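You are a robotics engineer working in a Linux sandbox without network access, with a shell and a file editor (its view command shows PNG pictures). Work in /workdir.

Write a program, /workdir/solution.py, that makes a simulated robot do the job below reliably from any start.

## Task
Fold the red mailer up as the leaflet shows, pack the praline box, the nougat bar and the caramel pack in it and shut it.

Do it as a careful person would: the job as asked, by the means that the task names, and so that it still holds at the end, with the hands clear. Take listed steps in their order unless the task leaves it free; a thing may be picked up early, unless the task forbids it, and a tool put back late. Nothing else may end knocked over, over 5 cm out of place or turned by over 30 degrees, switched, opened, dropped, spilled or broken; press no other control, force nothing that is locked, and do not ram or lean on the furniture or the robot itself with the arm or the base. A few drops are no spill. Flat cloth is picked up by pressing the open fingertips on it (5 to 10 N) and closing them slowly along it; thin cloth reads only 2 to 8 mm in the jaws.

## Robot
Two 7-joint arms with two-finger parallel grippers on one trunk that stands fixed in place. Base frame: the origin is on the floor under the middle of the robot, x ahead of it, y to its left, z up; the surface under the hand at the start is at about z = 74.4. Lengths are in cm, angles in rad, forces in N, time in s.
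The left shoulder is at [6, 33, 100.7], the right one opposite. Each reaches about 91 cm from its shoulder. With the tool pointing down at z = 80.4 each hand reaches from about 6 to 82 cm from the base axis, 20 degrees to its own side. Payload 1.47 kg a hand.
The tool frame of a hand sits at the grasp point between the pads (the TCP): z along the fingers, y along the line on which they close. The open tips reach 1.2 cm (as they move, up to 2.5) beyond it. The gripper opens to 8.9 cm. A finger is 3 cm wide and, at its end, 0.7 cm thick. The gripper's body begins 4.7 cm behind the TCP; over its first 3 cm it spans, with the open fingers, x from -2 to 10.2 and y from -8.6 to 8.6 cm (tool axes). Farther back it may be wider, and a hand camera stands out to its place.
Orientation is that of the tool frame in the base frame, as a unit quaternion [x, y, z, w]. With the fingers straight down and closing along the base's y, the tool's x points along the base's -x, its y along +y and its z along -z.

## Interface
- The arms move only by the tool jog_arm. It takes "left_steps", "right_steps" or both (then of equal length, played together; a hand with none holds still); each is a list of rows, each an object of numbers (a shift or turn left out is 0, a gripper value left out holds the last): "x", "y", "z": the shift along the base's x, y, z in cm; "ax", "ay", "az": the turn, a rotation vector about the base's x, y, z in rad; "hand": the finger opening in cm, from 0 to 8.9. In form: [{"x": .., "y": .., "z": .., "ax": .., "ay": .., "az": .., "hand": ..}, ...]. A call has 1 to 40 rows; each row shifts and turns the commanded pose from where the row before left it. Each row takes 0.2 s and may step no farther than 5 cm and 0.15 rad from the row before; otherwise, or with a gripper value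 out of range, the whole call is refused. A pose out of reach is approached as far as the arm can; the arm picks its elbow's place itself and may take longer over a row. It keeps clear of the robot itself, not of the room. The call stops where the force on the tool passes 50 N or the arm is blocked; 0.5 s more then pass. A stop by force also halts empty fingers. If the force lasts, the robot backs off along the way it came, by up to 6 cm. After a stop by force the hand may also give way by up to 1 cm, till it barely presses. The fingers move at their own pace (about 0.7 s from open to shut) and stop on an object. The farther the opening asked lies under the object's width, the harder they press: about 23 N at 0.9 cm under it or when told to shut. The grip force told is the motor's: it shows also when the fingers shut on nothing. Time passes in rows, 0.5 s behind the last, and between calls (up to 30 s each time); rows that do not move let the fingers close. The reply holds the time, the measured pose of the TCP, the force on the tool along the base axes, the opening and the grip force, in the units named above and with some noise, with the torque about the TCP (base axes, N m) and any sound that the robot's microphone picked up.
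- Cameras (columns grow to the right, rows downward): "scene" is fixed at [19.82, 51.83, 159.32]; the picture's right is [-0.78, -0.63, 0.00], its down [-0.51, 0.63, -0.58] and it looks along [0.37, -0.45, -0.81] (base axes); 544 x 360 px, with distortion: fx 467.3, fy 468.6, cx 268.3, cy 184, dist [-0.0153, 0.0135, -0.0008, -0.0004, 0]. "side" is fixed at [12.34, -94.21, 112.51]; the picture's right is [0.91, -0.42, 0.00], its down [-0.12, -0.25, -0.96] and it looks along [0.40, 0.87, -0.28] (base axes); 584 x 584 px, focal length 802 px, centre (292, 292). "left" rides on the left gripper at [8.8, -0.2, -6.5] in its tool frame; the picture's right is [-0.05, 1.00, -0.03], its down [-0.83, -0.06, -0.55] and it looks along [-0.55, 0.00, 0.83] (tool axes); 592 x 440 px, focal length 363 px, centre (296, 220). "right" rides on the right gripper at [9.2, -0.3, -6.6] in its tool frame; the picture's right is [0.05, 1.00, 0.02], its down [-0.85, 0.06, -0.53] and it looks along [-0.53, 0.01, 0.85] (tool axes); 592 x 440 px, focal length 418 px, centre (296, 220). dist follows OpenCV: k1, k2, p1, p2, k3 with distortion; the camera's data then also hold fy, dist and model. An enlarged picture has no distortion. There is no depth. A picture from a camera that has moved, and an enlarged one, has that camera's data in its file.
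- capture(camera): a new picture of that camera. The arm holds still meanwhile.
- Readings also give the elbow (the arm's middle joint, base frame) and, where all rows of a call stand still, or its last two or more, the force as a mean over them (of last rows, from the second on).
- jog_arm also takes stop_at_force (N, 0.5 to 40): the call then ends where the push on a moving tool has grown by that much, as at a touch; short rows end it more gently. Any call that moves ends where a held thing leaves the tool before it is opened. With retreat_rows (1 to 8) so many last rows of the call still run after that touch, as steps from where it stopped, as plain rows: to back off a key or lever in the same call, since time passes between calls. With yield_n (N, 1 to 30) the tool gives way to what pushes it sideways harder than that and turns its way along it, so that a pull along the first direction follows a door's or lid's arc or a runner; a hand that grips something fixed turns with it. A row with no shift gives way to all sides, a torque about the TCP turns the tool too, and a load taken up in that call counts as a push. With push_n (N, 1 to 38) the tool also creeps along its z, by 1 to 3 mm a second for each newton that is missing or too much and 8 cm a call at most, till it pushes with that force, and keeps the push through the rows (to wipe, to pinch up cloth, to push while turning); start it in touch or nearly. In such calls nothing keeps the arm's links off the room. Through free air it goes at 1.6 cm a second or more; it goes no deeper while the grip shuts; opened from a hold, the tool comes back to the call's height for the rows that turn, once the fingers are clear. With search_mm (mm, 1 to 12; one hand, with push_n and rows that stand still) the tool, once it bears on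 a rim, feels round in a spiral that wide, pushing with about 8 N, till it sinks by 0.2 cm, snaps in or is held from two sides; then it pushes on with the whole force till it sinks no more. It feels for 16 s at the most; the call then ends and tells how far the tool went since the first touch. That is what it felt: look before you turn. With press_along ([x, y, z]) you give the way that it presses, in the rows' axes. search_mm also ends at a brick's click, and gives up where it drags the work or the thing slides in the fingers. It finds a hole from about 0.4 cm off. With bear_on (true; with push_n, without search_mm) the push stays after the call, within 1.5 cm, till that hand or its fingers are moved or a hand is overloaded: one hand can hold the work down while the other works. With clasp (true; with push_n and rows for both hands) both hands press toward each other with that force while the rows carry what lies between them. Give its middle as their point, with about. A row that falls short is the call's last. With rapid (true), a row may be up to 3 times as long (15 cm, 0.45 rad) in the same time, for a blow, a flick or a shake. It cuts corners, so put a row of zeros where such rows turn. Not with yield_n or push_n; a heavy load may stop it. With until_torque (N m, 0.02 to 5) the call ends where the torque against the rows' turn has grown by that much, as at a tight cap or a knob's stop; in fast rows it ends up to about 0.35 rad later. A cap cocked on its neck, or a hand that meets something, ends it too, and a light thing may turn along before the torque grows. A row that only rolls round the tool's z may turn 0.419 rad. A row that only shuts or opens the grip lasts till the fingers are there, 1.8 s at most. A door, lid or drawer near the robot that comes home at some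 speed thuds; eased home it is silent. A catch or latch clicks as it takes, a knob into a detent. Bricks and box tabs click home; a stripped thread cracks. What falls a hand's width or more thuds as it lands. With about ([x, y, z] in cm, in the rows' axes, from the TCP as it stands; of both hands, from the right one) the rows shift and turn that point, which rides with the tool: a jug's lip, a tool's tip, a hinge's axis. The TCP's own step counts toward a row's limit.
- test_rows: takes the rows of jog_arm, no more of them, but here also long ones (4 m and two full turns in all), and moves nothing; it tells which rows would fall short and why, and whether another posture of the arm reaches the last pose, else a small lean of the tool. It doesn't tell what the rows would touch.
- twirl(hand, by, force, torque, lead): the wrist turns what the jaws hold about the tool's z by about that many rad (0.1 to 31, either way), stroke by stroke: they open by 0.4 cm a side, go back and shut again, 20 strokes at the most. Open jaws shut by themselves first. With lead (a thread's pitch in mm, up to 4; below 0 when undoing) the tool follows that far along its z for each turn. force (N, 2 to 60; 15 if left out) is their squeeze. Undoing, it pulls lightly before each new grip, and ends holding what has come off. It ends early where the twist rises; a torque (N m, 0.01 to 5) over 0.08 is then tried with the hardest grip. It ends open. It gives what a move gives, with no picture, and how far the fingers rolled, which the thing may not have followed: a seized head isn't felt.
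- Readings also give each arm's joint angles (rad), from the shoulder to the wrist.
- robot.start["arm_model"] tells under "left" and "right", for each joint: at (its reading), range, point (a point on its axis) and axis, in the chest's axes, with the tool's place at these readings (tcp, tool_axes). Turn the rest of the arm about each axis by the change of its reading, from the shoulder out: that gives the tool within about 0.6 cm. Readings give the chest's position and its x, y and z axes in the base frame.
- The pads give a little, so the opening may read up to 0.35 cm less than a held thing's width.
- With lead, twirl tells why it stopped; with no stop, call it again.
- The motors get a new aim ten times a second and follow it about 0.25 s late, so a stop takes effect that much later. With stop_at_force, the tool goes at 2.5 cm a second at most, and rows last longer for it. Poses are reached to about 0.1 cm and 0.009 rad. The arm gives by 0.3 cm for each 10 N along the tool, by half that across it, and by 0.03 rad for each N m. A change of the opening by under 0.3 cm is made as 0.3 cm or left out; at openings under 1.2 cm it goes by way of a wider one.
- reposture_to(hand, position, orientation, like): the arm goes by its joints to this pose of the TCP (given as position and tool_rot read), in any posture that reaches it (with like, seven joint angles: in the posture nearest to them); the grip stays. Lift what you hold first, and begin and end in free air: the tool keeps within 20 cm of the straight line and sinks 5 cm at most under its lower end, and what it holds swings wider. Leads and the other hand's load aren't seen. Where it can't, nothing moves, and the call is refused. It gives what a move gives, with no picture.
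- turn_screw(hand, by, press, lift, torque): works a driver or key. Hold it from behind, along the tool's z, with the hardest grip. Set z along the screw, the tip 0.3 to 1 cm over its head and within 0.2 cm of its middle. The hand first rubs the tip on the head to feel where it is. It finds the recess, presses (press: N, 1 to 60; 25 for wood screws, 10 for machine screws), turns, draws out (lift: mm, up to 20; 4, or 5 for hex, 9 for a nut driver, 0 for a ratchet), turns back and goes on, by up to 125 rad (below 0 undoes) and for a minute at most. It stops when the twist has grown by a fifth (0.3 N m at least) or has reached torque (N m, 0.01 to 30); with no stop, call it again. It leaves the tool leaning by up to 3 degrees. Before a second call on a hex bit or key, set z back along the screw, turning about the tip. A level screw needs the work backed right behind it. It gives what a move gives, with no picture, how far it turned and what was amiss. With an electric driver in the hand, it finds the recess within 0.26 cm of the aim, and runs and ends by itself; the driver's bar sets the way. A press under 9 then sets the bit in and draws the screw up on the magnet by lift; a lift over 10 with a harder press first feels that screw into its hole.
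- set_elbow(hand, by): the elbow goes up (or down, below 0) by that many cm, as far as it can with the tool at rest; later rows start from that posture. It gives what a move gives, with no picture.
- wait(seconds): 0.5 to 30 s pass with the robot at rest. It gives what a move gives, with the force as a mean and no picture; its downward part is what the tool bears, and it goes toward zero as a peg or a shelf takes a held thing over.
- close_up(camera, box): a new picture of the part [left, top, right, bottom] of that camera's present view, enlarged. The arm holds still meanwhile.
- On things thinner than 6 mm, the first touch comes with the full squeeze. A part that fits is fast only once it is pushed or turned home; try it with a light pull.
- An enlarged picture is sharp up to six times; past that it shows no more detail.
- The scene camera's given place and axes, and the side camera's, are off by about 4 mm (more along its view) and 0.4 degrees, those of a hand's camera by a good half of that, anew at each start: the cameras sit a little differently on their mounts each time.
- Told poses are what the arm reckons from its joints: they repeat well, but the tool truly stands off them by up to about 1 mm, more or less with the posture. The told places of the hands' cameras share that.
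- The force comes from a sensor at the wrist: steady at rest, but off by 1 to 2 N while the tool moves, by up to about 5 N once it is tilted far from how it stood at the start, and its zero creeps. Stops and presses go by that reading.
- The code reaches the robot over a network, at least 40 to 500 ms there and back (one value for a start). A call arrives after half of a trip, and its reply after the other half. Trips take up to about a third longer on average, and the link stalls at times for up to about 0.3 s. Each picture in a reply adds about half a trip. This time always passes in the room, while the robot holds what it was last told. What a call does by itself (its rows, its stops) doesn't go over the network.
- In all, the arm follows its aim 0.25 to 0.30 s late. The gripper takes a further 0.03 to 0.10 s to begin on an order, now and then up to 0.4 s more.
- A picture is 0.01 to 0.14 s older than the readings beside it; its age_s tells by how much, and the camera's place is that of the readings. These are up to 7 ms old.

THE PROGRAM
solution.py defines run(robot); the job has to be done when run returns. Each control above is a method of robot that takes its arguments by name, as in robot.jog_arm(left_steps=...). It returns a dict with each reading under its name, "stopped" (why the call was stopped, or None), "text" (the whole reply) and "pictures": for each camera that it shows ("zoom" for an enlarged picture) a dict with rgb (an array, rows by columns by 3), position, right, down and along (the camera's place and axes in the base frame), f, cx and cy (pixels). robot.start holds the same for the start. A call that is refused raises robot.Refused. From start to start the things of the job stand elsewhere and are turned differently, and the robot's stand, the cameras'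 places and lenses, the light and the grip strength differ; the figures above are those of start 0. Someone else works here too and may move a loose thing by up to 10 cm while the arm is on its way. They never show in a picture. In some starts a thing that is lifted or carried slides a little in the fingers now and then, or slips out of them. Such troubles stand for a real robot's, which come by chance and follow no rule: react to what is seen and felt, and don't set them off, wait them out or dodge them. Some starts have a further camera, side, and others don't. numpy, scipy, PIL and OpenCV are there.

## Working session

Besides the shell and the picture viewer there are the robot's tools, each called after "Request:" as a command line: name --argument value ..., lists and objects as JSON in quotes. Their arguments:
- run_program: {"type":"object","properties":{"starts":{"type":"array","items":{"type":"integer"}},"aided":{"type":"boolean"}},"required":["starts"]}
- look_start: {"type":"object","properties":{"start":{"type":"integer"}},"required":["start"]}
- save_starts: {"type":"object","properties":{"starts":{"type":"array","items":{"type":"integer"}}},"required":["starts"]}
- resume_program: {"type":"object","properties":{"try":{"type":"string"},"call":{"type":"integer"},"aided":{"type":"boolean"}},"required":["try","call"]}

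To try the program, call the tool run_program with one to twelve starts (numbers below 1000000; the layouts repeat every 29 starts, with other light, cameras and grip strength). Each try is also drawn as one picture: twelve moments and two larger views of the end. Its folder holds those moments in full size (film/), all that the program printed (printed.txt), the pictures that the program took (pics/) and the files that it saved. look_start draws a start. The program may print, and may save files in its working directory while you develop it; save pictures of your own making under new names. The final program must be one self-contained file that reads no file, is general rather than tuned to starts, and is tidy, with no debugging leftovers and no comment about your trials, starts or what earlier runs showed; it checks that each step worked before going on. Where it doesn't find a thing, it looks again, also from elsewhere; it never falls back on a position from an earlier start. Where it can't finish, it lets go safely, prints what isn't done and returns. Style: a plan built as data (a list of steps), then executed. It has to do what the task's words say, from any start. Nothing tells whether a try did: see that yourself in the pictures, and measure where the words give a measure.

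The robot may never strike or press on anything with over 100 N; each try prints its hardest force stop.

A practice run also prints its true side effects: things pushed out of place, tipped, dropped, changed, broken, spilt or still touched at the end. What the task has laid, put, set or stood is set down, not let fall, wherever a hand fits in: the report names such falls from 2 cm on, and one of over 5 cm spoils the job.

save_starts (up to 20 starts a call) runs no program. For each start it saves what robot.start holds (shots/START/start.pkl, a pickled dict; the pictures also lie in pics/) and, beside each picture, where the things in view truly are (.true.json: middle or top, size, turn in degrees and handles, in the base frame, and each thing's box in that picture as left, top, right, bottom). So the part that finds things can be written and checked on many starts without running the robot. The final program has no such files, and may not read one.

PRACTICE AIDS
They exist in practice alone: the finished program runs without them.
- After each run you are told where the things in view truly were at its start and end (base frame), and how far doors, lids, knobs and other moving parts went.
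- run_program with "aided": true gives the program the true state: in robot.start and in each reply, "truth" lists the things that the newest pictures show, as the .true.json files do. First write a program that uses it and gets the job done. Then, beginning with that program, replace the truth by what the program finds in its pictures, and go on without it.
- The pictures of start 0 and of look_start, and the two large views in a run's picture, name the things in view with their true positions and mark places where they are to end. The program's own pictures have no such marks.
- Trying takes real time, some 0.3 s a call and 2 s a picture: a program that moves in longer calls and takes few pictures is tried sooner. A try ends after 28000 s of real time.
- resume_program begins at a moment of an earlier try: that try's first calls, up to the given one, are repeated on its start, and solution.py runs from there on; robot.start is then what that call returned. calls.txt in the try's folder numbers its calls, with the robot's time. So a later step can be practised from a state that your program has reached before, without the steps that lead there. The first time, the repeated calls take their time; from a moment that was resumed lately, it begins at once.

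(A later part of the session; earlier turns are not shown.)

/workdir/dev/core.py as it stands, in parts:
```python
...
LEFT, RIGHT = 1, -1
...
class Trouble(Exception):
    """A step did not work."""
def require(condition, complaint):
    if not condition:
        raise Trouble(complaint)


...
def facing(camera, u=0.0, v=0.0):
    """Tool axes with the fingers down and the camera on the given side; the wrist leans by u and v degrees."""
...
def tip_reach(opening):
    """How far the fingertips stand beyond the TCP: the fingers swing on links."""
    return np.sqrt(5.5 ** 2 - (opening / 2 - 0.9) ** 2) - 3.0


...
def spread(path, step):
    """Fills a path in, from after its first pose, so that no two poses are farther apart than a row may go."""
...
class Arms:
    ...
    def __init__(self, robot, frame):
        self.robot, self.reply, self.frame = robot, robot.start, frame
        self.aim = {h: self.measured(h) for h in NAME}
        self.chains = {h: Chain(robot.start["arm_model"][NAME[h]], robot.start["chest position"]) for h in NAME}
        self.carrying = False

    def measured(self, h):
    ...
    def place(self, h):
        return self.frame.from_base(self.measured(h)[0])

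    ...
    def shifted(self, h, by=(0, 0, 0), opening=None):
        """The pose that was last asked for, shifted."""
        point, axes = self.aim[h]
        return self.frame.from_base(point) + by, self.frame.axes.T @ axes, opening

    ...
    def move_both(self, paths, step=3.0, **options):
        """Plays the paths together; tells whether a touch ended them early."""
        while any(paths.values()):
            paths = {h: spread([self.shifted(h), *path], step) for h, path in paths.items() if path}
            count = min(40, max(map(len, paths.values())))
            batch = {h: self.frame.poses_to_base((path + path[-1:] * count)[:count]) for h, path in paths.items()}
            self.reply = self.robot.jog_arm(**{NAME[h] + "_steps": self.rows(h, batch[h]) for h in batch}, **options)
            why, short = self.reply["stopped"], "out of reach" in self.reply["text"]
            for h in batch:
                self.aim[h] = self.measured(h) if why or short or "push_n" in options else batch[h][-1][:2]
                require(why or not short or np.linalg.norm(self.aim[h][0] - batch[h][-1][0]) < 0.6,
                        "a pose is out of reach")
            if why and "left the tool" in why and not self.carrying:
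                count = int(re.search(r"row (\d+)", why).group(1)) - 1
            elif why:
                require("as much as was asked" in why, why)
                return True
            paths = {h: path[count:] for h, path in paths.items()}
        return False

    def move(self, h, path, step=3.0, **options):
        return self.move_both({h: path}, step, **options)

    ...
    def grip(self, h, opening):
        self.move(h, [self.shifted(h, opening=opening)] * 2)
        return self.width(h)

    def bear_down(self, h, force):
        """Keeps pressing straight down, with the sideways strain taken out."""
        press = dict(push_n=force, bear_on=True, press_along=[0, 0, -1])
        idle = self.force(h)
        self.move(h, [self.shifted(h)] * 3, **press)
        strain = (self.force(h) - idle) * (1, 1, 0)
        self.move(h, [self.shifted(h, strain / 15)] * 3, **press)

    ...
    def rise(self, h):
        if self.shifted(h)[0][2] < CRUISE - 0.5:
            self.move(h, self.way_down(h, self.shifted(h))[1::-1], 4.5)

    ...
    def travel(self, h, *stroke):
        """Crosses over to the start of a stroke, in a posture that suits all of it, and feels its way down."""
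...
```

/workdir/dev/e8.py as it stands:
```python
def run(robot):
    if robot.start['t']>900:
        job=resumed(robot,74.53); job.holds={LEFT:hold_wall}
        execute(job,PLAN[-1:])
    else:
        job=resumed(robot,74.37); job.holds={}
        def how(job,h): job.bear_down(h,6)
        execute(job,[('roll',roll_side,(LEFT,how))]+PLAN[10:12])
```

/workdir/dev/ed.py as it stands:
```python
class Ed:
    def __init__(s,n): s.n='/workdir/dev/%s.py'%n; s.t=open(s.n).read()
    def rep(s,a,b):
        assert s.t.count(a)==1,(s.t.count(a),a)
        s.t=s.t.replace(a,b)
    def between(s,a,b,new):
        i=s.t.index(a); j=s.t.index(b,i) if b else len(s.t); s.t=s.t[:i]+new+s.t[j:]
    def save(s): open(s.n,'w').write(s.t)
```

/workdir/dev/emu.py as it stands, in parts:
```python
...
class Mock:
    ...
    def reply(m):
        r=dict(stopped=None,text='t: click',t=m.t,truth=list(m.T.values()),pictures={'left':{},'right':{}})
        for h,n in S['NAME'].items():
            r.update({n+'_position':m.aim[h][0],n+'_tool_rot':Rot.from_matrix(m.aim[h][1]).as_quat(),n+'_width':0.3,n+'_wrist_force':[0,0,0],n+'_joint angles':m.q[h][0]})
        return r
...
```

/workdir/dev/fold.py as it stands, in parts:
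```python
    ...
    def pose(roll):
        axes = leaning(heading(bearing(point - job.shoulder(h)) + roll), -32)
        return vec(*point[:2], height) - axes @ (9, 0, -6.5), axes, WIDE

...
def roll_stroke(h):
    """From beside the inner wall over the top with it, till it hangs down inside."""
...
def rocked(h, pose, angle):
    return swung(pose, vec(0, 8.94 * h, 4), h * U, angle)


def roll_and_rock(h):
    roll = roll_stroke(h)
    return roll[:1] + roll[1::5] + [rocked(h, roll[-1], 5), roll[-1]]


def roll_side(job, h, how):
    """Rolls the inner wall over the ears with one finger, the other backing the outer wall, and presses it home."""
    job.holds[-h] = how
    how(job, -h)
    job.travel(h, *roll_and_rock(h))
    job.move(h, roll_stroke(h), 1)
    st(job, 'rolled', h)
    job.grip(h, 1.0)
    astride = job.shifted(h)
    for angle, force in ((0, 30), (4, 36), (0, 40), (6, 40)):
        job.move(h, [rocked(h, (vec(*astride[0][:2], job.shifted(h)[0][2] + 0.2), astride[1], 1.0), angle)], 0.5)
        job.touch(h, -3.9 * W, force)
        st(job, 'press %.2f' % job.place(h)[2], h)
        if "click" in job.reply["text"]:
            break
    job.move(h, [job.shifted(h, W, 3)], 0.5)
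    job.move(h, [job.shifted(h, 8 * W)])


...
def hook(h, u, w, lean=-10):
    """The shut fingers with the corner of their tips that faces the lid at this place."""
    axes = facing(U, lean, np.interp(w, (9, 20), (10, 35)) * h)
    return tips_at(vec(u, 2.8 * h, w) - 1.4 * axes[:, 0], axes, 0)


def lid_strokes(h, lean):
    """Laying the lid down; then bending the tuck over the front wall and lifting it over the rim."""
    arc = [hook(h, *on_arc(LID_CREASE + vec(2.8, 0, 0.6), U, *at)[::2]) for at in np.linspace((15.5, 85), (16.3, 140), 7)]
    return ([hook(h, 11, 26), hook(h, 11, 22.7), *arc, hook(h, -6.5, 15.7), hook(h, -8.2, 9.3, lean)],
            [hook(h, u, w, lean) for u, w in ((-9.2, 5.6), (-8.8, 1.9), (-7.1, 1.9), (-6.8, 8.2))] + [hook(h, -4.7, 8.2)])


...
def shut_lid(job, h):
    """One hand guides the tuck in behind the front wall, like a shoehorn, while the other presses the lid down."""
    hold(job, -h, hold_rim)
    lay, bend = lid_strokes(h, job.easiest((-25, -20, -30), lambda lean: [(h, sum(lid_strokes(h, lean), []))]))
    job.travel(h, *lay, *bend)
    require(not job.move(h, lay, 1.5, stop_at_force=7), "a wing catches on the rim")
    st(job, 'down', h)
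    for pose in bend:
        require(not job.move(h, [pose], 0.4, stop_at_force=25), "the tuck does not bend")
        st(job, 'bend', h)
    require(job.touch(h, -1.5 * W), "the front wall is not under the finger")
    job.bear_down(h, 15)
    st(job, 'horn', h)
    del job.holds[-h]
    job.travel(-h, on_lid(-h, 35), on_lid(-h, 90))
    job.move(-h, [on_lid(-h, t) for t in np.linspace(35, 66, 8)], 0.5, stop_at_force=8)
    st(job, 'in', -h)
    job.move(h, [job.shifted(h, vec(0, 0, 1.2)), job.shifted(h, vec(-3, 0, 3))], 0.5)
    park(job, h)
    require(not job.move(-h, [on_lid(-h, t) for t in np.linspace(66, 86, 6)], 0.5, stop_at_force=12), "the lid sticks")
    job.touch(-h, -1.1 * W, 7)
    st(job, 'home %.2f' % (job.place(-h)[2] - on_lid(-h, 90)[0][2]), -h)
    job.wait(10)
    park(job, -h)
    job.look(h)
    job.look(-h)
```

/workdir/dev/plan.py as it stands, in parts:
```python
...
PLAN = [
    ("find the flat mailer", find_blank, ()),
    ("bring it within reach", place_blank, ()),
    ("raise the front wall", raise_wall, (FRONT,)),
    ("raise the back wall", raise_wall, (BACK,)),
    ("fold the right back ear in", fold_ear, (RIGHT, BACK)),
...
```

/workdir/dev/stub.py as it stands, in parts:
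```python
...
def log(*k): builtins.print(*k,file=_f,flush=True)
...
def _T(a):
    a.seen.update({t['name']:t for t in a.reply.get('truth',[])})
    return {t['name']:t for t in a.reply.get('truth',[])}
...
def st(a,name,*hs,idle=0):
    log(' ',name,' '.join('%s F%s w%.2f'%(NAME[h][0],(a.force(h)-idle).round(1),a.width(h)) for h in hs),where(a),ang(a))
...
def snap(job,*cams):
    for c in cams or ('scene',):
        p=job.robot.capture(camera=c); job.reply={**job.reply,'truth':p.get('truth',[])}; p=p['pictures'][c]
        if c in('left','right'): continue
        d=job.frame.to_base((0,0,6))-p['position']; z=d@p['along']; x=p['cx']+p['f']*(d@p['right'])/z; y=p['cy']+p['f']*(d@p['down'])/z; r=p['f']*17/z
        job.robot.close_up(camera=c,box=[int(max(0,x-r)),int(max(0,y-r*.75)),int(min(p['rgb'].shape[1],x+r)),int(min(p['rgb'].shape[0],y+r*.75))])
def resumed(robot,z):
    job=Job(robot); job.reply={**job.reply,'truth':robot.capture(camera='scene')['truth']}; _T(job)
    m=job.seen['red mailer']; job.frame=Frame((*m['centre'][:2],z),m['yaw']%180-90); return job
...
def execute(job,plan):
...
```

```bash
cd /workdir && cat > dev/l <<'E'
#!/bin/bash
cd /workdir; n=${1:-$(ls runs | tail -1 | cut -c1-3)}; for d in runs/${n}*; do echo "#### $d"; grep -v -E "row [23] .*left the tool;|way 0.30 |  (bite|level|top|taken|drawn|look|item) " $d/log.txt | sed -E 's/\[ ?-?0\.[0-9]? +-?0\.[0-9]? +0\.[12]\] -?[01]\/0//; s/the commanded.*//' | cut -c1-150; done
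E
dev/l 057; dev/l 058
```

```text
#### runs/057_start1
== shut the lid 0 997
  down r F[0.3 0.3 2.1] w0.00  L=85 LLW=101 RWT=84 TF=3
  bend r F[ 0.5 -0.4  7.1] w0.00  L=88 LLW=101 RLW=101 TF=27
  bend r F[-6.4 -0.  13. ] w0.00  L=86 LLW=101 RLW=101 TF=57
  bend r F[-3.2  0.6  0.9] w0.00  L=81 LLW=101 RLW=101 TF=71
  bend r F[ 0.1 -0.4  1.1] w0.00  L=53 LLW=101 RLW=101 TF=37
  bend r F[-3.7 -0.   2.4] w0.00  LLW=101 RLW=101 RWT=84 TF=79
  horn r F[-2.9  2.3 14.9] w0.00  LLW=101 RLW=101 RWT=84 TF=87
  in l F[0.3 0.3 2.7] w0.00  L=39 LLW=101 RIW=95 RLW=101 RWT=84 TF=85
  home 0.46 l F[-0.1  0.9  2.4] w0.00 [1.4 0.1 0.2] 6/0 L=87 LLW=100 RLW=101 TF=40
#### runs/058_start0
== roll 0 495
  rolled l F[-0.1 -2.7  3.2] w1.56  LIW=129 LWT=40 RBE=84
  press 3.52 l F[-0.6  1.   6.2] w1.08  LIW=110 LWT=69 RBE=84
  press 3.56 l F[-0.7  2.8  5.1] w1.12  LIW=112 LWT=68 RBE=84
   ! 13 jog_arm ['stopped in row 17 (left hand): the held thing left the tool; 
   ! 14 jog_arm ['stopped in row 13 (left hand): the held thing left the tool; 
   ! 15 jog_arm ['stopped in row 11 (left hand): the held thing left the tool; 
   ! 16 jog_arm ['stopped in row 12 (left hand): the held thing left the tool; 
   ! 17 jog_arm ['stopped in row 10 (left hand): the held thing left the tool; 
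   ! 18 jog_arm ['stopped in row 11 (left hand): the held thing left the tool; 
   ! 19 jog_arm ['stopped in row 10 (left hand): the held thing left the tool; 
   ! 20 jog_arm ['stopped in row 10 (left hand): the held thing left the tool; 
   ! 21 jog_arm ['stopped in row 9 (left hand): the held thing left the tool; 
   ! 22 jog_arm ['stopped in row 9 (left hand): the held thing left the tool; 
   ! 23 jog_arm ['stopped in row 10 (left hand): the held thing left the tool; 
   ! 24 jog_arm ['stopped in row 10 (left hand): the held thing left the tool; 
   ! 25 jog_arm ['stopped in row 9 (left hand): the held thing left the tool; 
   ! 26 jog_arm ['stopped in row 10 (left hand): the held thing left the tool; 
   ! 27 jog_arm ['stopped in row 10 (left hand): the held thing left the tool; 
   ! 28 jog_arm ['stopped in row 11 (left hand): the held thing left the tool; 
   ! 29 jog_arm ['stopped in row 10 (left hand): the held thing left the tool; 
   ! 30 jog_arm ['stopped in row 9 (left hand): the held thing left the tool; 
   ! 31 jog_arm ['stopped in row 9 (left hand): the held thing left the tool; 
   ! 32 jog_arm ['stopped in row 10 (left hand): the held thing left the tool; 
   ! 33 jog_arm ['stopped in row 13 (left hand): the held thing left the tool; 
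   ! 34 jog_arm ['stopped in row 10 (left hand): the held thing left the tool; 
   ! 35 jog_arm ['stopped in row 9 (left hand): the held thing left the tool; 
   ! 36 jog_arm ['stopped in row 14 (left hand): the held thing left the tool; 
   ! 37 jog_arm ['stopped in row 11 (left hand): the held thing left the tool; 
   ! 38 jog_arm ['stopped in row 8 (left hand): the held thing left the tool; 
   ! 39 jog_arm ['stopped in row 8 (left hand): the held thing left the tool; 
   ! 40 jog_arm ['stopped in row 10 (left hand): the held thing left the tool; 
   ! 41 jog_arm ['stopped in row 9 (left hand): the held thing left the tool; 
   ! 42 jog_arm ['stopped in row 13 (left hand): the held thing left the tool; 
   ! 43 jog_arm ['stopped in row 9 (left hand): the held thing left the tool; 
   ! 44 jog_arm ['stopped in row 8 (left hand): the held thing left the tool; 
   ! 45 jog_arm ['stopped in row 10 (left hand): the held thing left the tool; 
   ! 46 jog_arm ['stopped in row 9 (left hand): the held thing left the tool; 
   ! 47 jog_arm ['stopped in row 17 (left hand): the held thing left the tool; 
   ! 48 jog_arm ['stopped in row 8 (left hand): the held thing left the tool; 
   ! 49 jog_arm ['stopped in row 13 (left hand): the held thing left the tool; 
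   ! 50 jog_arm ['stopped in row 9 (left hand): the held thing left the tool; 
   ! 51 jog_arm ['stopped in row 8 (left hand): the held thing left the tool; 
   ! 52 jog_arm ['stopped in row 15 (left hand): the held thing left the tool; 
   ! 53 jog_arm ['stopped in row 7 (left hand): the held thing left the tool; 
   ! 54 jog_arm ['stopped in row 10 (left hand): the held thing left the tool; 
   ! 55 jog_arm ['stopped in row 9 (left hand): the held thing left the tool; 
   ! 56 jog_arm ['stopped in row 9 (left hand): the held thing left the tool; 
   ! 57 jog_arm ['stopped in row 11 (left hand): the held thing left the tool; 
   ! 58 jog_arm ['stopped in row 8 (left hand): the held thing left the tool; 
   ! 59 jog_arm ['stopped in row 12 (left hand): the held thing left the tool; 
   ! 60 jog_arm ['stopped in row 8 (left hand): the held thing left the tool; 
   ! 61 jog_arm ['stopped in row 10 (left hand): the held thing left the tool; 
   ! 62 jog_arm ['stopped in row 11 (left hand): the held thing left the tool; 
   ! 63 jog_arm ['stopped in row 7 (left hand): the held thing left the tool; 
   ! 64 jog_arm ['stopped in row 10 (left hand): the held thing left the tool; 
   ! 65 jog_arm ['stopped in row 7 (left hand): the held thing left the tool; 
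   ! 66 jog_arm ['stopped in row 8 (left hand): the held thing left the tool; 
   ! 67 jog_arm ['stopped in row 8 (left hand): the held thing left the tool; 
   ! 68 jog_arm ['stopped in row 12 (left hand): the held thing left the tool; 
   ! 69 jog_arm ['stopped in row 8 (left hand): the held thing left the tool; 
   ! 70 jog_arm ['stopped in row 14 (left hand): the held thing left the tool; 
   ! 71 jog_arm ['stopped in row 9 (left hand): the held thing left the tool; 
   ! 72 jog_arm ['stopped in row 7 (left hand): the held thing left the tool; 
   ! 73 jog_arm ['stopped in row 9 (left hand): the held thing left the tool; 
   ! 74 jog_arm ['stopped in row 7 (left hand): the held thing left the tool; 
  press 3.46 l F[0.3 3.9 9.7] w1.08  LIW=109 LWT=69
   ! 77 jog_arm ['heard: click, click']
  press 3.38 l F[-1.7  0.7  6.8] w1.32  
== raise the right side wall 79 728
  88 r F[-2.7 -4.1  0. ] w0.32  RIW=8
  55 r F[ 1.9  1.2 -3.5] w0.32  RIW=23 ROW=58 RWT=3
== roll the right inner wall in 110 809
  tight right 0.30   
  rolled r F[1.5 1.3 2.6] w1.56  RIW=129 RWT=41
   ! 124 jog_arm ['stopped in row 25 (right hand): the held thing left the tool; 
  press 3.54 r F[-0.7 -2.2  4.6] w1.04  RIW=112 RWT=68
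   ! 127 jog_arm ['heard: click, click', 'stopped in row 14 (right hand): the held thing left the tool; 
   ! 128 jog_arm ['stopped in row 13 (right hand): the held thing left the tool; 
   ! 129 jog_arm ['stopped in row 5 (right hand): the held thing left the tool; 
   ! 130 jog_arm ['stopped in row 12 (right hand): the held thing left the tool; 
   ! 131 jog_arm ['stopped in row 6 (right hand): the held thing left the tool; 
  press 3.28 r F[ 0.  -3.6  5. ] w1.12  
   ! 134 jog_arm ['stopped in row 7 (right hand): the held thing left the tool; 
  press 3.30 r F[-1.  -5.   4.6] w1.04  
  press 3.34 r F[-0.8 -3.7  4.6] w1.24  
```

```bash
cd /workdir && grep -E "bend|horn|down" runs/057_start1/log.txt | cut -c1-90; cd dev; python3 - <<'E'
from ed import Ed
f=Ed('fold')
f.between("    astride = job.shifted(h)\n","    job.move(h, [job.shifted(h, W, 3)]",'''    heard, lean = job.clicks, 0
    for angle, force in ((0, 14), (0, 14), (5, 12), (5, 28), (7, 34), (9, 38), (3, 38), (8, 38), (0, 38), (8, 38)):
        if job.clicks == heard:
            job.push(h, rocked(h, job.shifted(h), angle - lean), force)
            st(job, 'press %d %.2f' % (angle, job.place(h)[2]), h)
            lean = angle
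    job.push(h, rocked(h, job.shifted(h), -lean), 30)
    st(job, 'home %.2f' % job.place(h)[2], h)
''')
f.rep('''    for pose in bend:
        require(not job.move(h, [pose], 0.4''','''    for pose in spread(lay[-1:] + bend, 1.3):
        require(not job.move(h, [pose], 0.4''')
f.rep("        st(job, 'bend', h)","        st(job, 'bend %s' % (pose[0] + tip_reach(0) * pose[1][:, 2] + 1.4 * pose[1][:, 0])[::2].round(1), h)")
f.save()
c=Ed('core')
c.rep("        self.carrying = False\n","        self.carrying, self.clicks = False, 0\n")
c.rep('''self.reply["text"]
            for h in batch:''','''self.reply["text"]
            self.clicks += "click" in self.reply["text"]
            for h in batch:''')
c.rep('''count = int(re.search(r"row (\\d+)", why).group(1)) - 1''','''count = max(1, int(re.search(r"row (\\d+)", why).group(1)) - 1)''')
c.rep("        while any(paths.values()):\n","        for _ in range(20):\n            if not any(paths.values()):\n                return False\n")
c.rep("for h, path in paths.items()}\n        return False\n","for h, path in paths.items()}\n        raise Trouble(\"the hand makes no headway\")\n")
c.rep("    def bear_down(",'''    def push(self, h, pose, force):
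        self.move(h, [pose] * 5, push_n=force, press_along=[0, 0, -1])

    def bear_down(''')
c.save()
E
sed -i 's/\[ ?-?0\\.\[0-9\]? +-?0\\.\[0-9\]? /[ ?-?0\\.[0-2]? +-?0\\.[0-2]? /' l; cat l | tail -1; ./mk e8.py
```

```text
  down r F[0.3 0.3 2.1] w0.00 [0.  0.  0.2] 0/0 L=85 LLW=101 RWT=84 TF=3
  bend r F[ 0.5 -0.4  7.1] w0.00 [0.  0.  0.2] 0/0 L=88 LLW=101 RLW=101 TF=27
  bend r F[-6.4 -0.  13. ] w0.00 [0.  0.  0.2] 0/0 L=86 LLW=101 RLW=101 TF=57
  bend r F[-3.2  0.6  0.9] w0.00 [0.1 0.  0.2] 1/0 L=81 LLW=101 RLW=101 TF=71
  bend r F[ 0.1 -0.4  1.1] w0.00 [0.2 0.1 0.2] 1/0 L=53 LLW=101 RLW=101 TF=37
  bend r F[-3.7 -0.   2.4] w0.00 [0.2 0.1 0.2] 1/0 LLW=101 RLW=101 RWT=84 TF=79
  horn r F[-2.9  2.3 14.9] w0.00 [0.2 0.1 0.2] 1/0 LLW=101 RLW=101 RWT=84 TF=87
cd /workdir; n=${1:-$(ls runs | tail -1 | cut -c1-3)}; for d in runs/${n}*; do echo "#### $d"; grep -v -E "row [23] .*left the tool;|way 0.30 |  (bite|level|top|taken|drawn|look|item) " $d/log.txt | sed -E 's/\[ ?-?0\.[0-2]? +-?0\.[0-2]? +0\.[12]\] -?[01]\/0//; s/the commanded.*//' | cut -c1-150; done
```

Request:
resume_program --try "056_start1" --call 450 --aided true

```text
start 1: the program ran to its end; ended at 1105 s after 57 calls; force stops 0; side effects: none; picture: runs/059_start1/film.png
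truly, at the start (base frame, cm): red mailer middle [34.1, 10.9, 74.7], turned -120.0 degrees; praline box middle [35.2, -31.4, 75.3], turned 97.0 degrees; red mailer inside top [34.4, 10.7, 74.8], turned -120.0 degrees; nougat bar middle [24.6, -20.0, 75.4], turned 69.0 degrees; caramel pack middle [48.3, -24.3, 75.3], turned 127.0 degrees; red mailer back wall middle [42.2, 6.2, 74.7], turned to -0.0 degrees (shut 90.0, open 0.0); red mailer left back ear middle [47.9, 16.3, 74.7], turned to 0.0 degrees (shut 90.0, open 0.0); red mailer lid middle [50.1, 1.5, 74.7], turned to -0.0 degrees (shut 90.0, open 0.0); red mailer left lid wing middle [55.5, 10.8, 74.7], turned to 0.0 degrees (shut 90.0, open 0.0); red mailer left outer wall middle [40.6, 21.9, 74.7], turned to -0.0 degrees (shut 90.0, open 0.0); red mailer right lid wing middle [44.6, -7.8, 74.7], turned to 0.0 degrees (shut 90.0, open 0.0); red mailer left wall top middle [42.5, 25.2, 74.7], turned to 0.0 degrees (shut 90.0, open 0.0); red mailer right back ear middle [36.1, -3.8, 74.7], turned to 0.0 degrees (shut 90.0, open 0.0); red mailer left inner wall middle [44.4, 28.4, 74.7], turned to 0.0 degrees (shut 90.0, open 0.0); red mailer tuck flap middle [57.7, -3.0, 74.7], turned to -0.0 degrees (shut 90.0, open 0.0); red mailer front wall middle [26.1, 15.6, 74.7], turned to 0.0 degrees (shut 90.0, open 0.0)
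truly, at the end (base frame, cm): red mailer middle [35.4, 9.7, 74.7], turned -108.0 degrees; praline box middle [35.4, 9.6, 75.6], turned 161.0 degrees; nougat bar middle [34.2, 10.1, 77.3], turned 71.0 degrees; caramel pack middle [34.0, 9.9, 79.0], turned 72.0 degrees; red mailer left lid wing middle [37.4, 17.2, 82.8], turned to 100.5 degrees (shut 90.0, open 0.0); red mailer right lid wing middle [32.6, 2.5, 82.8], turned to 100.6 degrees (shut 90.0, open 0.0); red mailer left wall top middle [38.2, 18.3, 81.6], turned to 85.6 degrees (shut 90.0, open 0.0); red mailer right wall top middle [32.6, 1.1, 81.6], turned to 84.1 degrees (shut 90.0, open 0.0); red mailer tuck flap middle [29.0, 11.8, 87.8], turned to 43.2 degrees (shut 90.0, open 0.0); red mailer left outer wall middle [38.3, 18.6, 78.2], turned to 89.6 degrees (shut 90.0, open 0.0); red mailer lid middle [36.4, 9.4, 84.9], turned to 53.7 degrees (shut 90.0, open 0.0); red mailer right outer wall middle [32.5, 0.8, 78.2], turned to 89.6 degrees (shut 90.0, open 0.0); red mailer right inner wall middle [32.7, 1.5, 78.3], turned to 95.2 degrees (shut 90.0, open 0.0); gingerbread roof plank middle [38.0, 46.0, 74.9], turned 1.0 degrees; sugar ridge beam middle [53.6, 43.6, 75.2], turned -3.0 degrees; red mailer front wall middle [29.8, 11.5, 78.1], turned to 90.2 degrees (shut 90.0, open 0.0)
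truly, parts that move: red mailer back wall turns from 90 (shut) to 0 (open) degrees: -0 at the start, -0 to 91.1 on the way, 91.1 at the end; red mailer left back ear turns from 90 (shut) to 0 (open) degrees: 0 at the start, 0 to 90.2 on the way, 89.5 at the end; red mailer lid turns from 90 (shut) to 0 (open) degrees: -0 at the start, -1.4 to 88 on the way, 53.7 at the end; red mailer left lid wing turns from 90 (shut) to 0 (open) degrees: 0 at the start, 0 to 100.7 on the way, 100.5 at the end; red mailer left outer wall turns from 90 (shut) to 0 (open) degrees: -0 at the start, -0 to 90.3 on the way, 89.6 at the end; red mailer right lid wing turns from 90 (shut) to 0 (open) degrees: 0 at the start, 0 to 100.9 on the way, 100.6 at the end; red mailer left wall top turns from 90 (shut) to 0 (open) degrees: 0 at the start, 0 to 86.8 on the way, 85.6 at the end; red mailer right back ear turns from 90 (shut) to 0 (open) degrees: 0 at the start, 0 to 0 on the way, 0 at the end
done [0.  0.  0.2] 0/0 L=54 LLW=100 RIW=95 RLW=101 RWT=84 TF=43
```

Request:
resume_program --try "056_start0" --call 193 --aided true

```text
start 0: the program ran to its end; ended at 660 s after 72 calls; force stops 0; side effects: sweets box left side is still touched; sweets box left roll is still touched; picture: runs/060_start0/film.png
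truly, at the start (base frame, cm): red mailer middle [42.8, 3.3, 74.5], turned -87.0 degrees; praline box middle [51.5, -40.5, 75.2], turned -27.0 degrees; red mailer inside top [43.2, 3.3, 74.7], turned -87.0 degrees; nougat bar middle [48.7, -27.8, 75.1], turned -26.0 degrees; caramel pack middle [35.9, -27.1, 75.2], turned 119.0 degrees; red mailer front wall middle [33.5, 2.8, 74.5], turned to 0.0 degrees (shut 90.0, open 0.0); red mailer left front ear middle [32.9, 14.4, 74.5], turned to -0.0 degrees (shut 90.0, open 0.0); red mailer left outer wall middle [42.1, 16.1, 74.5], turned to -0.0 degrees (shut 90.0, open 0.0); red mailer back wall middle [52.1, 3.8, 74.5], turned to -0.0 degrees (shut 90.0, open 0.0); red mailer right front ear middle [34.2, -8.8, 74.5], turned to -0.0 degrees (shut 90.0, open 0.0); red mailer right outer wall middle [43.5, -9.5, 74.5], turned to -0.0 degrees (shut 90.0, open 0.0); red mailer left wall top middle [41.9, 19.9, 74.5], turned to 0.0 degrees (shut 90.0, open 0.0); red mailer left back ear middle [51.4, 15.4, 74.5], turned to 0.0 degrees (shut 90.0, open 0.0); red mailer right wall top middle [43.7, -13.3, 74.5], turned to 0.0 degrees (shut 90.0, open 0.0); red mailer right back ear middle [52.6, -7.8, 74.5], turned to 0.0 degrees (shut 90.0, open 0.0); red mailer left inner wall middle [41.7, 23.6, 74.5], turned to 0.0 degrees (shut 90.0, open 0.0)
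truly, at the end (base frame, cm): red mailer middle [42.9, 3.6, 74.5], turned -87.0 degrees; praline box middle [51.5, -40.5, 75.2], turned -27.0 degrees; red mailer inside top [43.3, 3.6, 74.7], turned -87.0 degrees; nougat bar middle [48.7, -27.8, 75.1], turned -26.0 degrees; caramel pack middle [35.9, -27.1, 75.2], turned 119.0 degrees; red mailer left wall top middle [42.5, 12.5, 81.4], turned to 92.3 degrees (shut 90.0, open 0.0); red mailer right wall top middle [43.4, -5.4, 81.5], turned to 85.5 degrees (shut 90.0, open 0.0); red mailer left outer wall middle [42.5, 12.9, 78.0], turned to 90.3 degrees (shut 90.0, open 0.0); red mailer right lid wing middle [49.7, -6.9, 87.2], turned to -1.4 degrees (shut 90.0, open 0.0); red mailer left inner wall middle [42.5, 12.2, 78.0], turned to 87.1 degrees (shut 90.0, open 0.0); red mailer left front ear middle [39.3, 12.4, 77.8], turned to 90.0 degrees (shut 90.0, open 0.0); red mailer right inner wall middle [43.4, -5.0, 78.1], turned to 93.9 degrees (shut 90.0, open 0.0); red mailer right outer wall middle [43.4, -5.8, 78.0], turned to 89.6 degrees (shut 90.0, open 0.0); red mailer left back ear middle [45.8, 12.7, 77.9], turned to 90.0 degrees (shut 90.0, open 0.0); red mailer right back ear middle [46.7, -5.2, 77.9], turned to 89.6 degrees (shut 90.0, open 0.0); red mailer right front ear middle [40.2, -5.6, 77.8], turned to 89.6 degrees (shut 90.0, open 0.0)
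truly, parts that move: red mailer front wall turns from 90 (shut) to 0 (open) degrees: 0 at the start, 0 to 91.7 on the way, 90.8 at the end; red mailer left front ear turns from 90 (shut) to 0 (open) degrees: -0 at the start, -0 to 93.8 on the way, 90 at the end; red mailer left outer wall turns from 90 (shut) to 0 (open) degrees: -0 at the start, -0 to 90.4 on the way, 90.3 at the end; red mailer back wall turns from 90 (shut) to 0 (open) degrees: -0 at the start, -0 to 87.9 on the way, 87.9 at the end; red mailer right front ear turns from 90 (shut) to 0 (open) degrees: -0 at the start, -0 to 91.8 on the way, 89.6 at the end; red mailer right outer wall turns from 90 (shut) to 0 (open) degrees: -0 at the start, -0 to 90.5 on the way, 89.6 at the end; red mailer left wall top turns from 90 (shut) to 0 (open) degrees: 0 at the start, 0 to 93.6 on the way, 92.3 at the end; red mailer left back ear turns from 90 (shut) to 0 (open) degrees: 0 at the start, 0 to 90.1 on the way, 90 at the end
done [-0.  -0.1  0.1] 0/0
```

```bash
cd /workdir; dev/l 059 | sed -E 's/ (LLW|RLW|RWT)=[0-9]+//g'; dev/l 060 | head -40
```

```text
#### runs/059_start1
== shut the lid 0 997
  down r F[0.  0.2 2.1] w0.00  L=85 RIW=95 TF=3
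  bend [-8.5  8.1] r F[ 1.2 -0.2  3.4] w0.00  L=88 RIW=95 TF=6
  bend [-8.9  6.8] r F[ 0.9 -0.7  5.5] w0.00  L=88 RIW=95 TF=18
  bend [-9.2  5.6] r F[ 0.8 -0.1  7.2] w0.00  L=88 RIW=95 TF=26
  bend [-9.1  4.4] r F[-1.1 -0.6  8.2] w0.00  L=87 RIW=95 TF=40
  bend [-8.9  3.1] r F[-2.7 -0.2  8.8] w0.00  L=86 RIW=95 TF=52
  bend [-8.8  1.9] r F[-0.7 -2.1  2. ] w0.00  L=74 RIW=95 TF=36
  bend [-8.   1.9] r F[-3.6 -2.3  1.8] w0.00  L=73 RIW=95 TF=45
  bend [-7.1  1.9] r F[-4.9 -2.4  1.9] w0.00  L=70 RIW=95 TF=57
  bend [-7.   3.2] r F[-3.3 -0.3  1.9] w0.00  L=65 RIW=95 TF=56
  bend [-7.   4.4] r F[-3.1 -0.2  1.6] w0.00  L=61 RIW=95 TF=54
  bend [-6.9  5.7] r F[-2.6 -0.1  2.2] w0.00  L=58 RIW=95 TF=49
  bend [-6.9  6.9] r F[-2.2  0.1  2.3] w0.00  L=55 RIW=95 TF=44
  bend [-6.8  8.2] r F[-1.  -1.1  1.9] w0.00  L=53 RIW=95 TF=37
  bend [-6.1  8.2] r F[-3.9 -1.2  3.1] w0.00  L=48 RIW=95 TF=52
  bend [-5.4  8.2] r F[-3.1 -0.2  2.6] w0.00  L=40 RIW=95 TF=68
  bend [-4.7  8.2] r F[-2.9  1.3  2.5] w0.00  L=33 RIW=95 TF=82
  horn r F[-2.   2.5 14.6] w0.00  RIW=95 TF=89
  in l F[0.5 0.4 2.9] w0.00  L=39 RIW=95 TF=84
  home 0.48 l F[0.2 0.8 2.2] w0.00 [1.1 0.  0.2] 6/0 L=86 TF=43
#### runs/060_start0
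== roll 0 495
  rolled l F[ 0.4 -3.8  2.8] w1.68  LIW=130 LWT=38 RBE=83
  press 0 5.07 l F[-0.2  2.1  7.7] w1.20  LIW=123 LWT=52 RBE=83
  press 0 4.09 l F[1.  2.1 5.4] w1.12  LIW=122 LWT=56 RBE=83
  press 5 3.65 l F[-0.7  3.3 10.3] w1.24  LIW=120 LWT=60 RBE=83
  press 5 3.53 l F[-6.8  6.9 28. ] w1.20  LIW=114 LWT=66 RBE=83
  press 7 3.49 l F[-8.5  9.5 33.2] w1.32  LIW=112 LWT=68 RBE=83
   ! 13 jog_arm ['heard: click, click']
  press 9 3.20 l F[-9.6 10.4 37. ] w1.48  RBE=83
   ! 14 jog_arm ['stopped in row 4 (left hand): the held thing left the tool; 
  home 3.26 l F[-3.4  4.8 20.6] w1.24  RBE=85
== raise the right side wall 18 535
  88 r F[-1.7 -5.2  0.1] w0.32  RIW=9
  55 r F[ 2.6  1.6 -2.9] w0.28  RIW=23 ROW=59
== roll the right inner wall in 48 614
  rolled r F[1.9 3.6 4.1] w1.68  RIW=131 RWT=36
  press 0 5.05 r F[ 1.1 -1.6  6.7] w1.20  RIW=124 RWT=52
  press 0 3.83 r F[ 1.5 -1.5  4. ] w1.12  RIW=122 RWT=56
  press 5 3.57 r F[-3.1 -5.4 13.1] w1.20  RIW=112 RWT=68
   ! 65 jog_arm ['heard: click, click', 'stopped in row 5 (right hand): the held thing left the tool; 
  press 5 3.40 r F[-3.7 -3.9 11.5] w1.16  RIW=95 RWT=85
  home 3.35 r F[ -8.6 -11.5  30.4] w1.24  
```

```bash
cd /workdir/dev; python3 - <<'E'
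from ed import Ed
f=Ed('fold')
f.rep("def hook(h, u, w, lean=-10):","def hook(h, u, w):")
f.rep("facing(U, lean, np.interp(w","facing(U, -8, np.interp(w")
f.rep("def lid_strokes(h, lean):","def lid_strokes(h):")
f.rep("hook(h, -8.2, 9.3, lean)],","hook(h, -8.2, 9.3)],")
f.between("            [hook(h, u, w, lean) for u, w in","\n\n\ndef on_lid","            [hook(h, u, w) for u, w in ((-9.4, 5.6), (-8.4, 3.6), (-6.7, 3.0), (-6.5, 8.0), (-4.7, 8.0))])")
f.between("    lay, bend = lid_strokes(","\n    job.travel(h, *lay","    lay, bend = lid_strokes(h)")
f.save()
E
cat > e8.py <<'E'
def ang(a):
    T={''.join(w[0] for w in n.split()[2:]).upper():t['now'] for n,t in _T(a).items() if 'now' in t and 'mailer' in n}
    return ' '.join('%s=%.1f'%(n,T[n]) for n in KEYS if n in T)
def run(robot):
    global KEYS
    if robot.start['t']>900:
        KEYS=['L','TF']
        job=resumed(robot,74.53); job.holds={LEFT:hold_wall}
        execute(job,PLAN[-1:])
    else:
        KEYS='FW BW LOW LWT LIW LFE LBE'.split()
        job=resumed(robot,74.37); job.holds={}; h=LEFT
        job.bear_down(-h,6)
        job.travel(h, *roll_and_rock(h)); job.move(h, roll_stroke(h), 1); st(job, 'rolled', h); job.grip(h, 1.0)
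        job.push(h,job.shifted(h),14); st(job,'p',h)
        job.rise(-h); st(job,'free',h); lean=0
        for angle, force in ((0, 14), (0, 14), (0,20),(5, 12), (5, 20), (5, 26), (5, 32), (5, 38), (8, 38)):
            if not job.clicks:
                job.push(h, rocked(h, job.shifted(h), angle - lean), force); st(job, 'press %d %.2f' % (angle, job.place(h)[2]), h); lean = angle
        snap(job,'left')
E
./mk e8.py
```

```text
(no output)
```

Request:
resume_program --try "056_start1" --call 450 --aided true

```text
start 1: the program ran to its end; ended at 1101 s after 54 calls; force stops 0; side effects: none; picture: runs/061_start1/film.png
truly, at the start (base frame, cm): red mailer middle [34.1, 10.9, 74.7], turned -120.0 degrees; praline box middle [35.2, -31.4, 75.3], turned 97.0 degrees; red mailer inside top [34.4, 10.7, 74.8], turned -120.0 degrees; nougat bar middle [24.6, -20.0, 75.4], turned 69.0 degrees; caramel pack middle [48.3, -24.3, 75.3], turned 127.0 degrees; red mailer back wall middle [42.2, 6.2, 74.7], turned to -0.0 degrees (shut 90.0, open 0.0); red mailer left back ear middle [47.9, 16.3, 74.7], turned to 0.0 degrees (shut 90.0, open 0.0); red mailer lid middle [50.1, 1.5, 74.7], turned to -0.0 degrees (shut 90.0, open 0.0); red mailer left lid wing middle [55.5, 10.8, 74.7], turned to 0.0 degrees (shut 90.0, open 0.0); red mailer left outer wall middle [40.6, 21.9, 74.7], turned to -0.0 degrees (shut 90.0, open 0.0); red mailer right lid wing middle [44.6, -7.8, 74.7], turned to 0.0 degrees (shut 90.0, open 0.0); red mailer left wall top middle [42.5, 25.2, 74.7], turned to 0.0 degrees (shut 90.0, open 0.0); red mailer right back ear middle [36.1, -3.8, 74.7], turned to 0.0 degrees (shut 90.0, open 0.0); red mailer left inner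 wall middle [44.4, 28.4, 74.7], turned to 0.0 degrees (shut 90.0, open 0.0); red mailer tuck flap middle [57.7, -3.0, 74.7], turned to -0.0 degrees (shut 90.0, open 0.0); red mailer front wall middle [26.1, 15.6, 74.7], turned to 0.0 degrees (shut 90.0, open 0.0)
truly, at the end (base frame, cm): red mailer middle [35.6, 9.6, 74.7], turned -108.0 degrees; praline box middle [35.6, 9.6, 75.6], turned 161.0 degrees; nougat bar middle [34.4, 10.1, 77.3], turned 71.0 degrees; caramel pack middle [34.1, 9.9, 79.0], turned 72.0 degrees; red mailer left lid wing middle [37.6, 17.1, 82.7], turned to 100.5 degrees (shut 90.0, open 0.0); red mailer right lid wing middle [32.8, 2.4, 82.7], turned to 100.6 degrees (shut 90.0, open 0.0); red mailer left wall top middle [38.4, 18.2, 81.6], turned to 85.6 degrees (shut 90.0, open 0.0); red mailer right wall top middle [32.8, 1.1, 81.6], turned to 84.2 degrees (shut 90.0, open 0.0); red mailer tuck flap middle [29.1, 11.8, 88.3], turned to 28.3 degrees (shut 90.0, open 0.0); red mailer left outer wall middle [38.6, 18.5, 78.2], turned to 89.6 degrees (shut 90.0, open 0.0); red mailer lid middle [36.6, 9.3, 84.8], turned to 55.1 degrees (shut 90.0, open 0.0); red mailer right outer wall middle [32.7, 0.8, 78.2], turned to 89.6 degrees (shut 90.0, open 0.0); red mailer right inner wall middle [32.9, 1.4, 78.3], turned to 95.2 degrees (shut 90.0, open 0.0); gingerbread roof plank middle [38.0, 46.0, 74.9], turned 1.0 degrees; red mailer front wall middle [30.1, 11.5, 78.1], turned to 90.6 degrees (shut 90.0, open 0.0); sugar ridge beam middle [53.6, 43.6, 75.2], turned -3.0 degrees
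truly, parts that move: red mailer back wall turns from 90 (shut) to 0 (open) degrees: -0 at the start, -0 to 91.1 on the way, 91.1 at the end; red mailer left back ear turns from 90 (shut) to 0 (open) degrees: 0 at the start, 0 to 90.1 on the way, 89.5 at the end; red mailer lid turns from 90 (shut) to 0 (open) degrees: -0 at the start, -1.4 to 87.9 on the way, 55.1 at the end; red mailer left lid wing turns from 90 (shut) to 0 (open) degrees: 0 at the start, 0 to 100.7 on the way, 100.5 at the end; red mailer left outer wall turns from 90 (shut) to 0 (open) degrees: -0 at the start, -0 to 90.3 on the way, 89.6 at the end; red mailer right lid wing turns from 90 (shut) to 0 (open) degrees: 0 at the start, 0 to 100.9 on the way, 100.6 at the end; red mailer left wall top turns from 90 (shut) to 0 (open) degrees: 0 at the start, 0 to 86.8 on the way, 85.6 at the end; red mailer right back ear turns from 90 (shut) to 0 (open) degrees: 0 at the start, 0 to 0 on the way, 0 at the end
done [0.  0.  0.2] 0/0 L=55.1 TF=28.3
```

Request:
resume_program --try "056_start0" --call 193 --aided true

```text
start 0: the program ran to its end; ended at 540 s after 23 calls; force stops 0; side effects: sweets box left side is still touched; sweets box left roll is still touched; sweets box left inner is still touched; picture: runs/062_start0/film.png
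truly, at the start (base frame, cm): red mailer middle [42.8, 3.3, 74.5], turned -87.0 degrees; praline box middle [51.5, -40.5, 75.2], turned -27.0 degrees; red mailer inside top [43.2, 3.3, 74.7], turned -87.0 degrees; nougat bar middle [48.7, -27.8, 75.1], turned -26.0 degrees; caramel pack middle [35.9, -27.1, 75.2], turned 119.0 degrees; red mailer front wall middle [33.5, 2.8, 74.5], turned to 0.0 degrees (shut 90.0, open 0.0); red mailer left front ear middle [32.9, 14.4, 74.5], turned to -0.0 degrees (shut 90.0, open 0.0); red mailer left outer wall middle [42.1, 16.1, 74.5], turned to -0.0 degrees (shut 90.0, open 0.0); red mailer back wall middle [52.1, 3.8, 74.5], turned to -0.0 degrees (shut 90.0, open 0.0); red mailer right front ear middle [34.2, -8.8, 74.5], turned to -0.0 degrees (shut 90.0, open 0.0); red mailer right outer wall middle [43.5, -9.5, 74.5], turned to -0.0 degrees (shut 90.0, open 0.0); red mailer left wall top middle [41.9, 19.9, 74.5], turned to 0.0 degrees (shut 90.0, open 0.0); red mailer left back ear middle [51.4, 15.4, 74.5], turned to 0.0 degrees (shut 90.0, open 0.0); red mailer right wall top middle [43.7, -13.3, 74.5], turned to 0.0 degrees (shut 90.0, open 0.0); red mailer right back ear middle [52.6, -7.8, 74.5], turned to 0.0 degrees (shut 90.0, open 0.0); red mailer left inner wall middle [41.7, 23.6, 74.5], turned to 0.0 degrees (shut 90.0, open 0.0)
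truly, at the end (base frame, cm): red mailer middle [43.0, 3.5, 74.5], turned -88.0 degrees; praline box middle [51.5, -40.5, 75.2], turned -27.0 degrees; red mailer inside top [43.4, 3.5, 74.7], turned -88.0 degrees; nougat bar middle [48.7, -27.8, 75.1], turned -26.0 degrees; caramel pack middle [35.9, -27.1, 75.2], turned 119.0 degrees; red mailer left inner wall middle [42.7, 12.1, 78.0], turned to 91.5 degrees (shut 90.0, open 0.0); red mailer left outer wall middle [42.7, 12.8, 78.0], turned to 90.3 degrees (shut 90.0, open 0.0); red mailer left back ear middle [46.1, 12.6, 78.0], turned to 90.0 degrees (shut 90.0, open 0.0); red mailer left wall top middle [42.7, 12.4, 81.4], turned to 88.9 degrees (shut 90.0, open 0.0); red mailer left front ear middle [39.3, 12.4, 77.9], turned to 90.0 degrees (shut 90.0, open 0.0); red mailer back wall middle [49.0, 3.7, 78.0], turned to 87.6 degrees (shut 90.0, open 0.0); red mailer left lid wing middle [49.1, 14.5, 87.2], turned to 1.2 degrees (shut 90.0, open 0.0); red mailer front wall middle [36.9, 3.3, 77.9], turned to 87.7 degrees (shut 90.0, open 0.0); red mailer lid middle [49.5, 3.7, 87.2], turned to -1.1 degrees (shut 90.0, open 0.0); red mailer tuck flap middle [50.0, 3.7, 96.0], turned to -0.0 degrees (shut 90.0, open 0.0); red mailer right back ear middle [46.7, -5.7, 78.0], turned to 83.0 degrees (shut 90.0, open 0.0)
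truly, parts that move: red mailer front wall turns from 90 (shut) to 0 (open) degrees: 0 at the start, 0 to 91.7 on the way, 87.7 at the end; red mailer left front ear turns from 90 (shut) to 0 (open) degrees: -0 at the start, -0 to 93.8 on the way, 90 at the end; red mailer left outer wall turns from 90 (shut) to 0 (open) degrees: -0 at the start, -0 to 90.4 on the way, 90.3 at the end; red mailer back wall turns from 90 (shut) to 0 (open) degrees: -0 at the start, -0 to 87.6 on the way, 87.6 at the end; red mailer right front ear turns from 90 (shut) to 0 (open) degrees: -0 at the start, -0 to 91.8 on the way, 90 at the end; red mailer right outer wall turns from 90 (shut) to 0 (open) degrees: -0 at the start, -0 to -0 on the way, -0 at the end; red mailer left wall top turns from 90 (shut) to 0 (open) degrees: 0 at the start, 0 to 88.9 on the way, 88.9 at the end; red mailer left back ear turns from 90 (shut) to 0 (open) degrees: 0 at the start, 0 to 90.1 on the way, 90 at the end
```

```bash
cd /workdir; dev/l 061 ; dev/l 062 | head -40
```

```text
#### runs/061_start1
== shut the lid 0 997
  down r F[-0.  -0.2  1.5] w0.00  L=82.5 TF=3.2
  bend [-8.6  8.1] r F[0.2 0.1 1.5] w0.00  L=86.6 TF=3.2
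  bend [-9.   6.8] r F[ 0.9 -0.6  4.4] w0.00  L=87.9 TF=9.8
  bend [-9.4  5.6] r F[ 0.4 -0.2  6.8] w0.00  L=87.4 TF=25.8
  bend [-8.9  4.6] r F[-1.2  0.5  7.5] w0.00  L=87.1 TF=40.0
  bend [-8.4  3.6] r F[-4.3 -0.9 10.1] w0.00  L=86.5 TF=51.5
  bend [-7.6  3.3] r F[-9.5 -2.2 12.4] w0.00  L=86.1 TF=57.3
  bend [-6.7  3. ] r F[-9.1 -4.1 14.4] w0.00 [0.8 0.2 0.2] 4/0 L=85.8 TF=60.8
  bend [-6.7  4.2] r F[-3.6 -0.3  1. ] w0.00 [1.1 0.3 0.2] 5/0 L=85.8 TF=59.8
  bend [-6.6  5.5] r F[-2.3 -0.3  1. ] w0.00 [1.1 0.3 0.2] 5/0 L=87.0 TF=46.9
  bend [-6.5  6.8] r F[-0.9 -0.5  1.3] w0.00 [1.1 0.3 0.2] 5/0 L=85.4 TF=37.2
  bend [-6.5  8. ] r F[-0.7 -0.7  1.2] w0.00 [1.1 0.3 0.2] 5/0 L=81.0 TF=34.3
  bend [-5.6  8. ] r F[-0.9 -0.2  1.5] w0.00 [1.1 0.3 0.2] 5/0 L=82.7 TF=34.1
  bend [-4.7  8. ] r F[-1.9 -0.4  1.5] w0.00 [1.1 0.3 0.2] 5/0 L=85.4 TF=32.3
  horn r F[-2.3  1.7 12.4] w0.00 [1.1 0.3 0.2] 5/0 L=87.8 TF=31.8
  in l F[-0.1 -0.2  0.9] w0.00 [1.1 0.3 0.2] 5/0 L=87.5 TF=31.8
  home 0.38 l F[-0.1  0.2  2.3] w0.00 [1.3 0.  0.2] 6/0 L=87.3 TF=28.3
#### runs/062_start0
  rolled l F[ 0.3 -3.1  3.6] w1.56  BW=87.2 LOW=90.4 LWT=40.8 LIW=128.6 LFE=90.2 LBE=90.1
  p l F[0.2 0.3 6.2] w1.16  BW=87.3 LOW=90.4 LWT=53.7 LIW=122.8 LFE=90.1 LBE=90.0
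  free l F[ 0.9 -0.   2.4] w1.08  FW=91.2 BW=87.3 LOW=90.4 LWT=56.5 LIW=121.1 LFE=90.0 LBE=90.0
   ! 10 jog_arm ['stopped in row 5 (left hand): the held thing left the tool; 
  press 0 4.42 l F[ 0.   0.3 -0.2] w1.08 [0.1 0.1 0.9] 0/0 FW=91.2 BW=87.3 LOW=90.4 LWT=57.6 LIW=120.5 LFE=90.0 LBE=90.0
  press 0 3.61 l F[-3.   3.2 14.1] w1.08  FW=90.9 BW=82.1 LOW=90.2 LWT=61.9 LIW=116.2 LFE=89.7 LBE=89.9
  press 0 3.57 l F[-4.5  4.9 19.4] w1.08  FW=82.3 BW=82.2 LOW=90.0 LWT=64.8 LIW=113.4 LFE=89.6 LBE=89.6
  press 5 3.56 l F[-1.7  3.4 11.9] w1.16  FW=82.4 BW=82.4 LOW=90.4 LWT=65.7 LIW=114.2 LFE=90.0 LBE=90.0
  press 5 3.52 l F[-4.1  5.3 20. ] w1.16  FW=82.5 BW=82.5 LOW=90.4 LWT=67.9 LIW=112.1 LFE=90.0 LBE=90.0
  press 5 3.47 l F[-5.6  7.2 26.2] w1.16  FW=82.7 BW=82.7 LOW=90.4 LWT=70.7 LIW=109.4 LFE=90.0 LBE=90.0
  press 5 3.40 l F[-6.5  8.5 31.8] w1.16  FW=83.0 BW=83.0 LOW=90.4 LWT=76.8 LIW=103.4 LFE=90.0 LBE=90.0
   ! 19 jog_arm ['heard: click, click', 'stopped in row 4 (left hand): the held thing left the tool; 
  press 5 3.29 l F[-1.6  1.8 13.2] w1.16  FW=87.7 BW=87.6 LOW=90.3 LWT=88.9 LIW=91.5 LFE=90.0 LBE=90.0
```

```bash
cd /workdir/dev; python3 - <<'E'
from ed import Ed
f=Ed('fold')
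f.rep("((-9.4, 5.6), (-8.4, 3.6), (-6.7, 3.0), (-6.5, 8.0), (-4.7, 8.0))","((-9.5, 5.6), (-9.5, 1), (-8, 1.2), (-6.7, 2.4), (-6.5, 8), (-4.7, 8))")
f.save()
E
./mk e8.py
```

```text
(no output)
```

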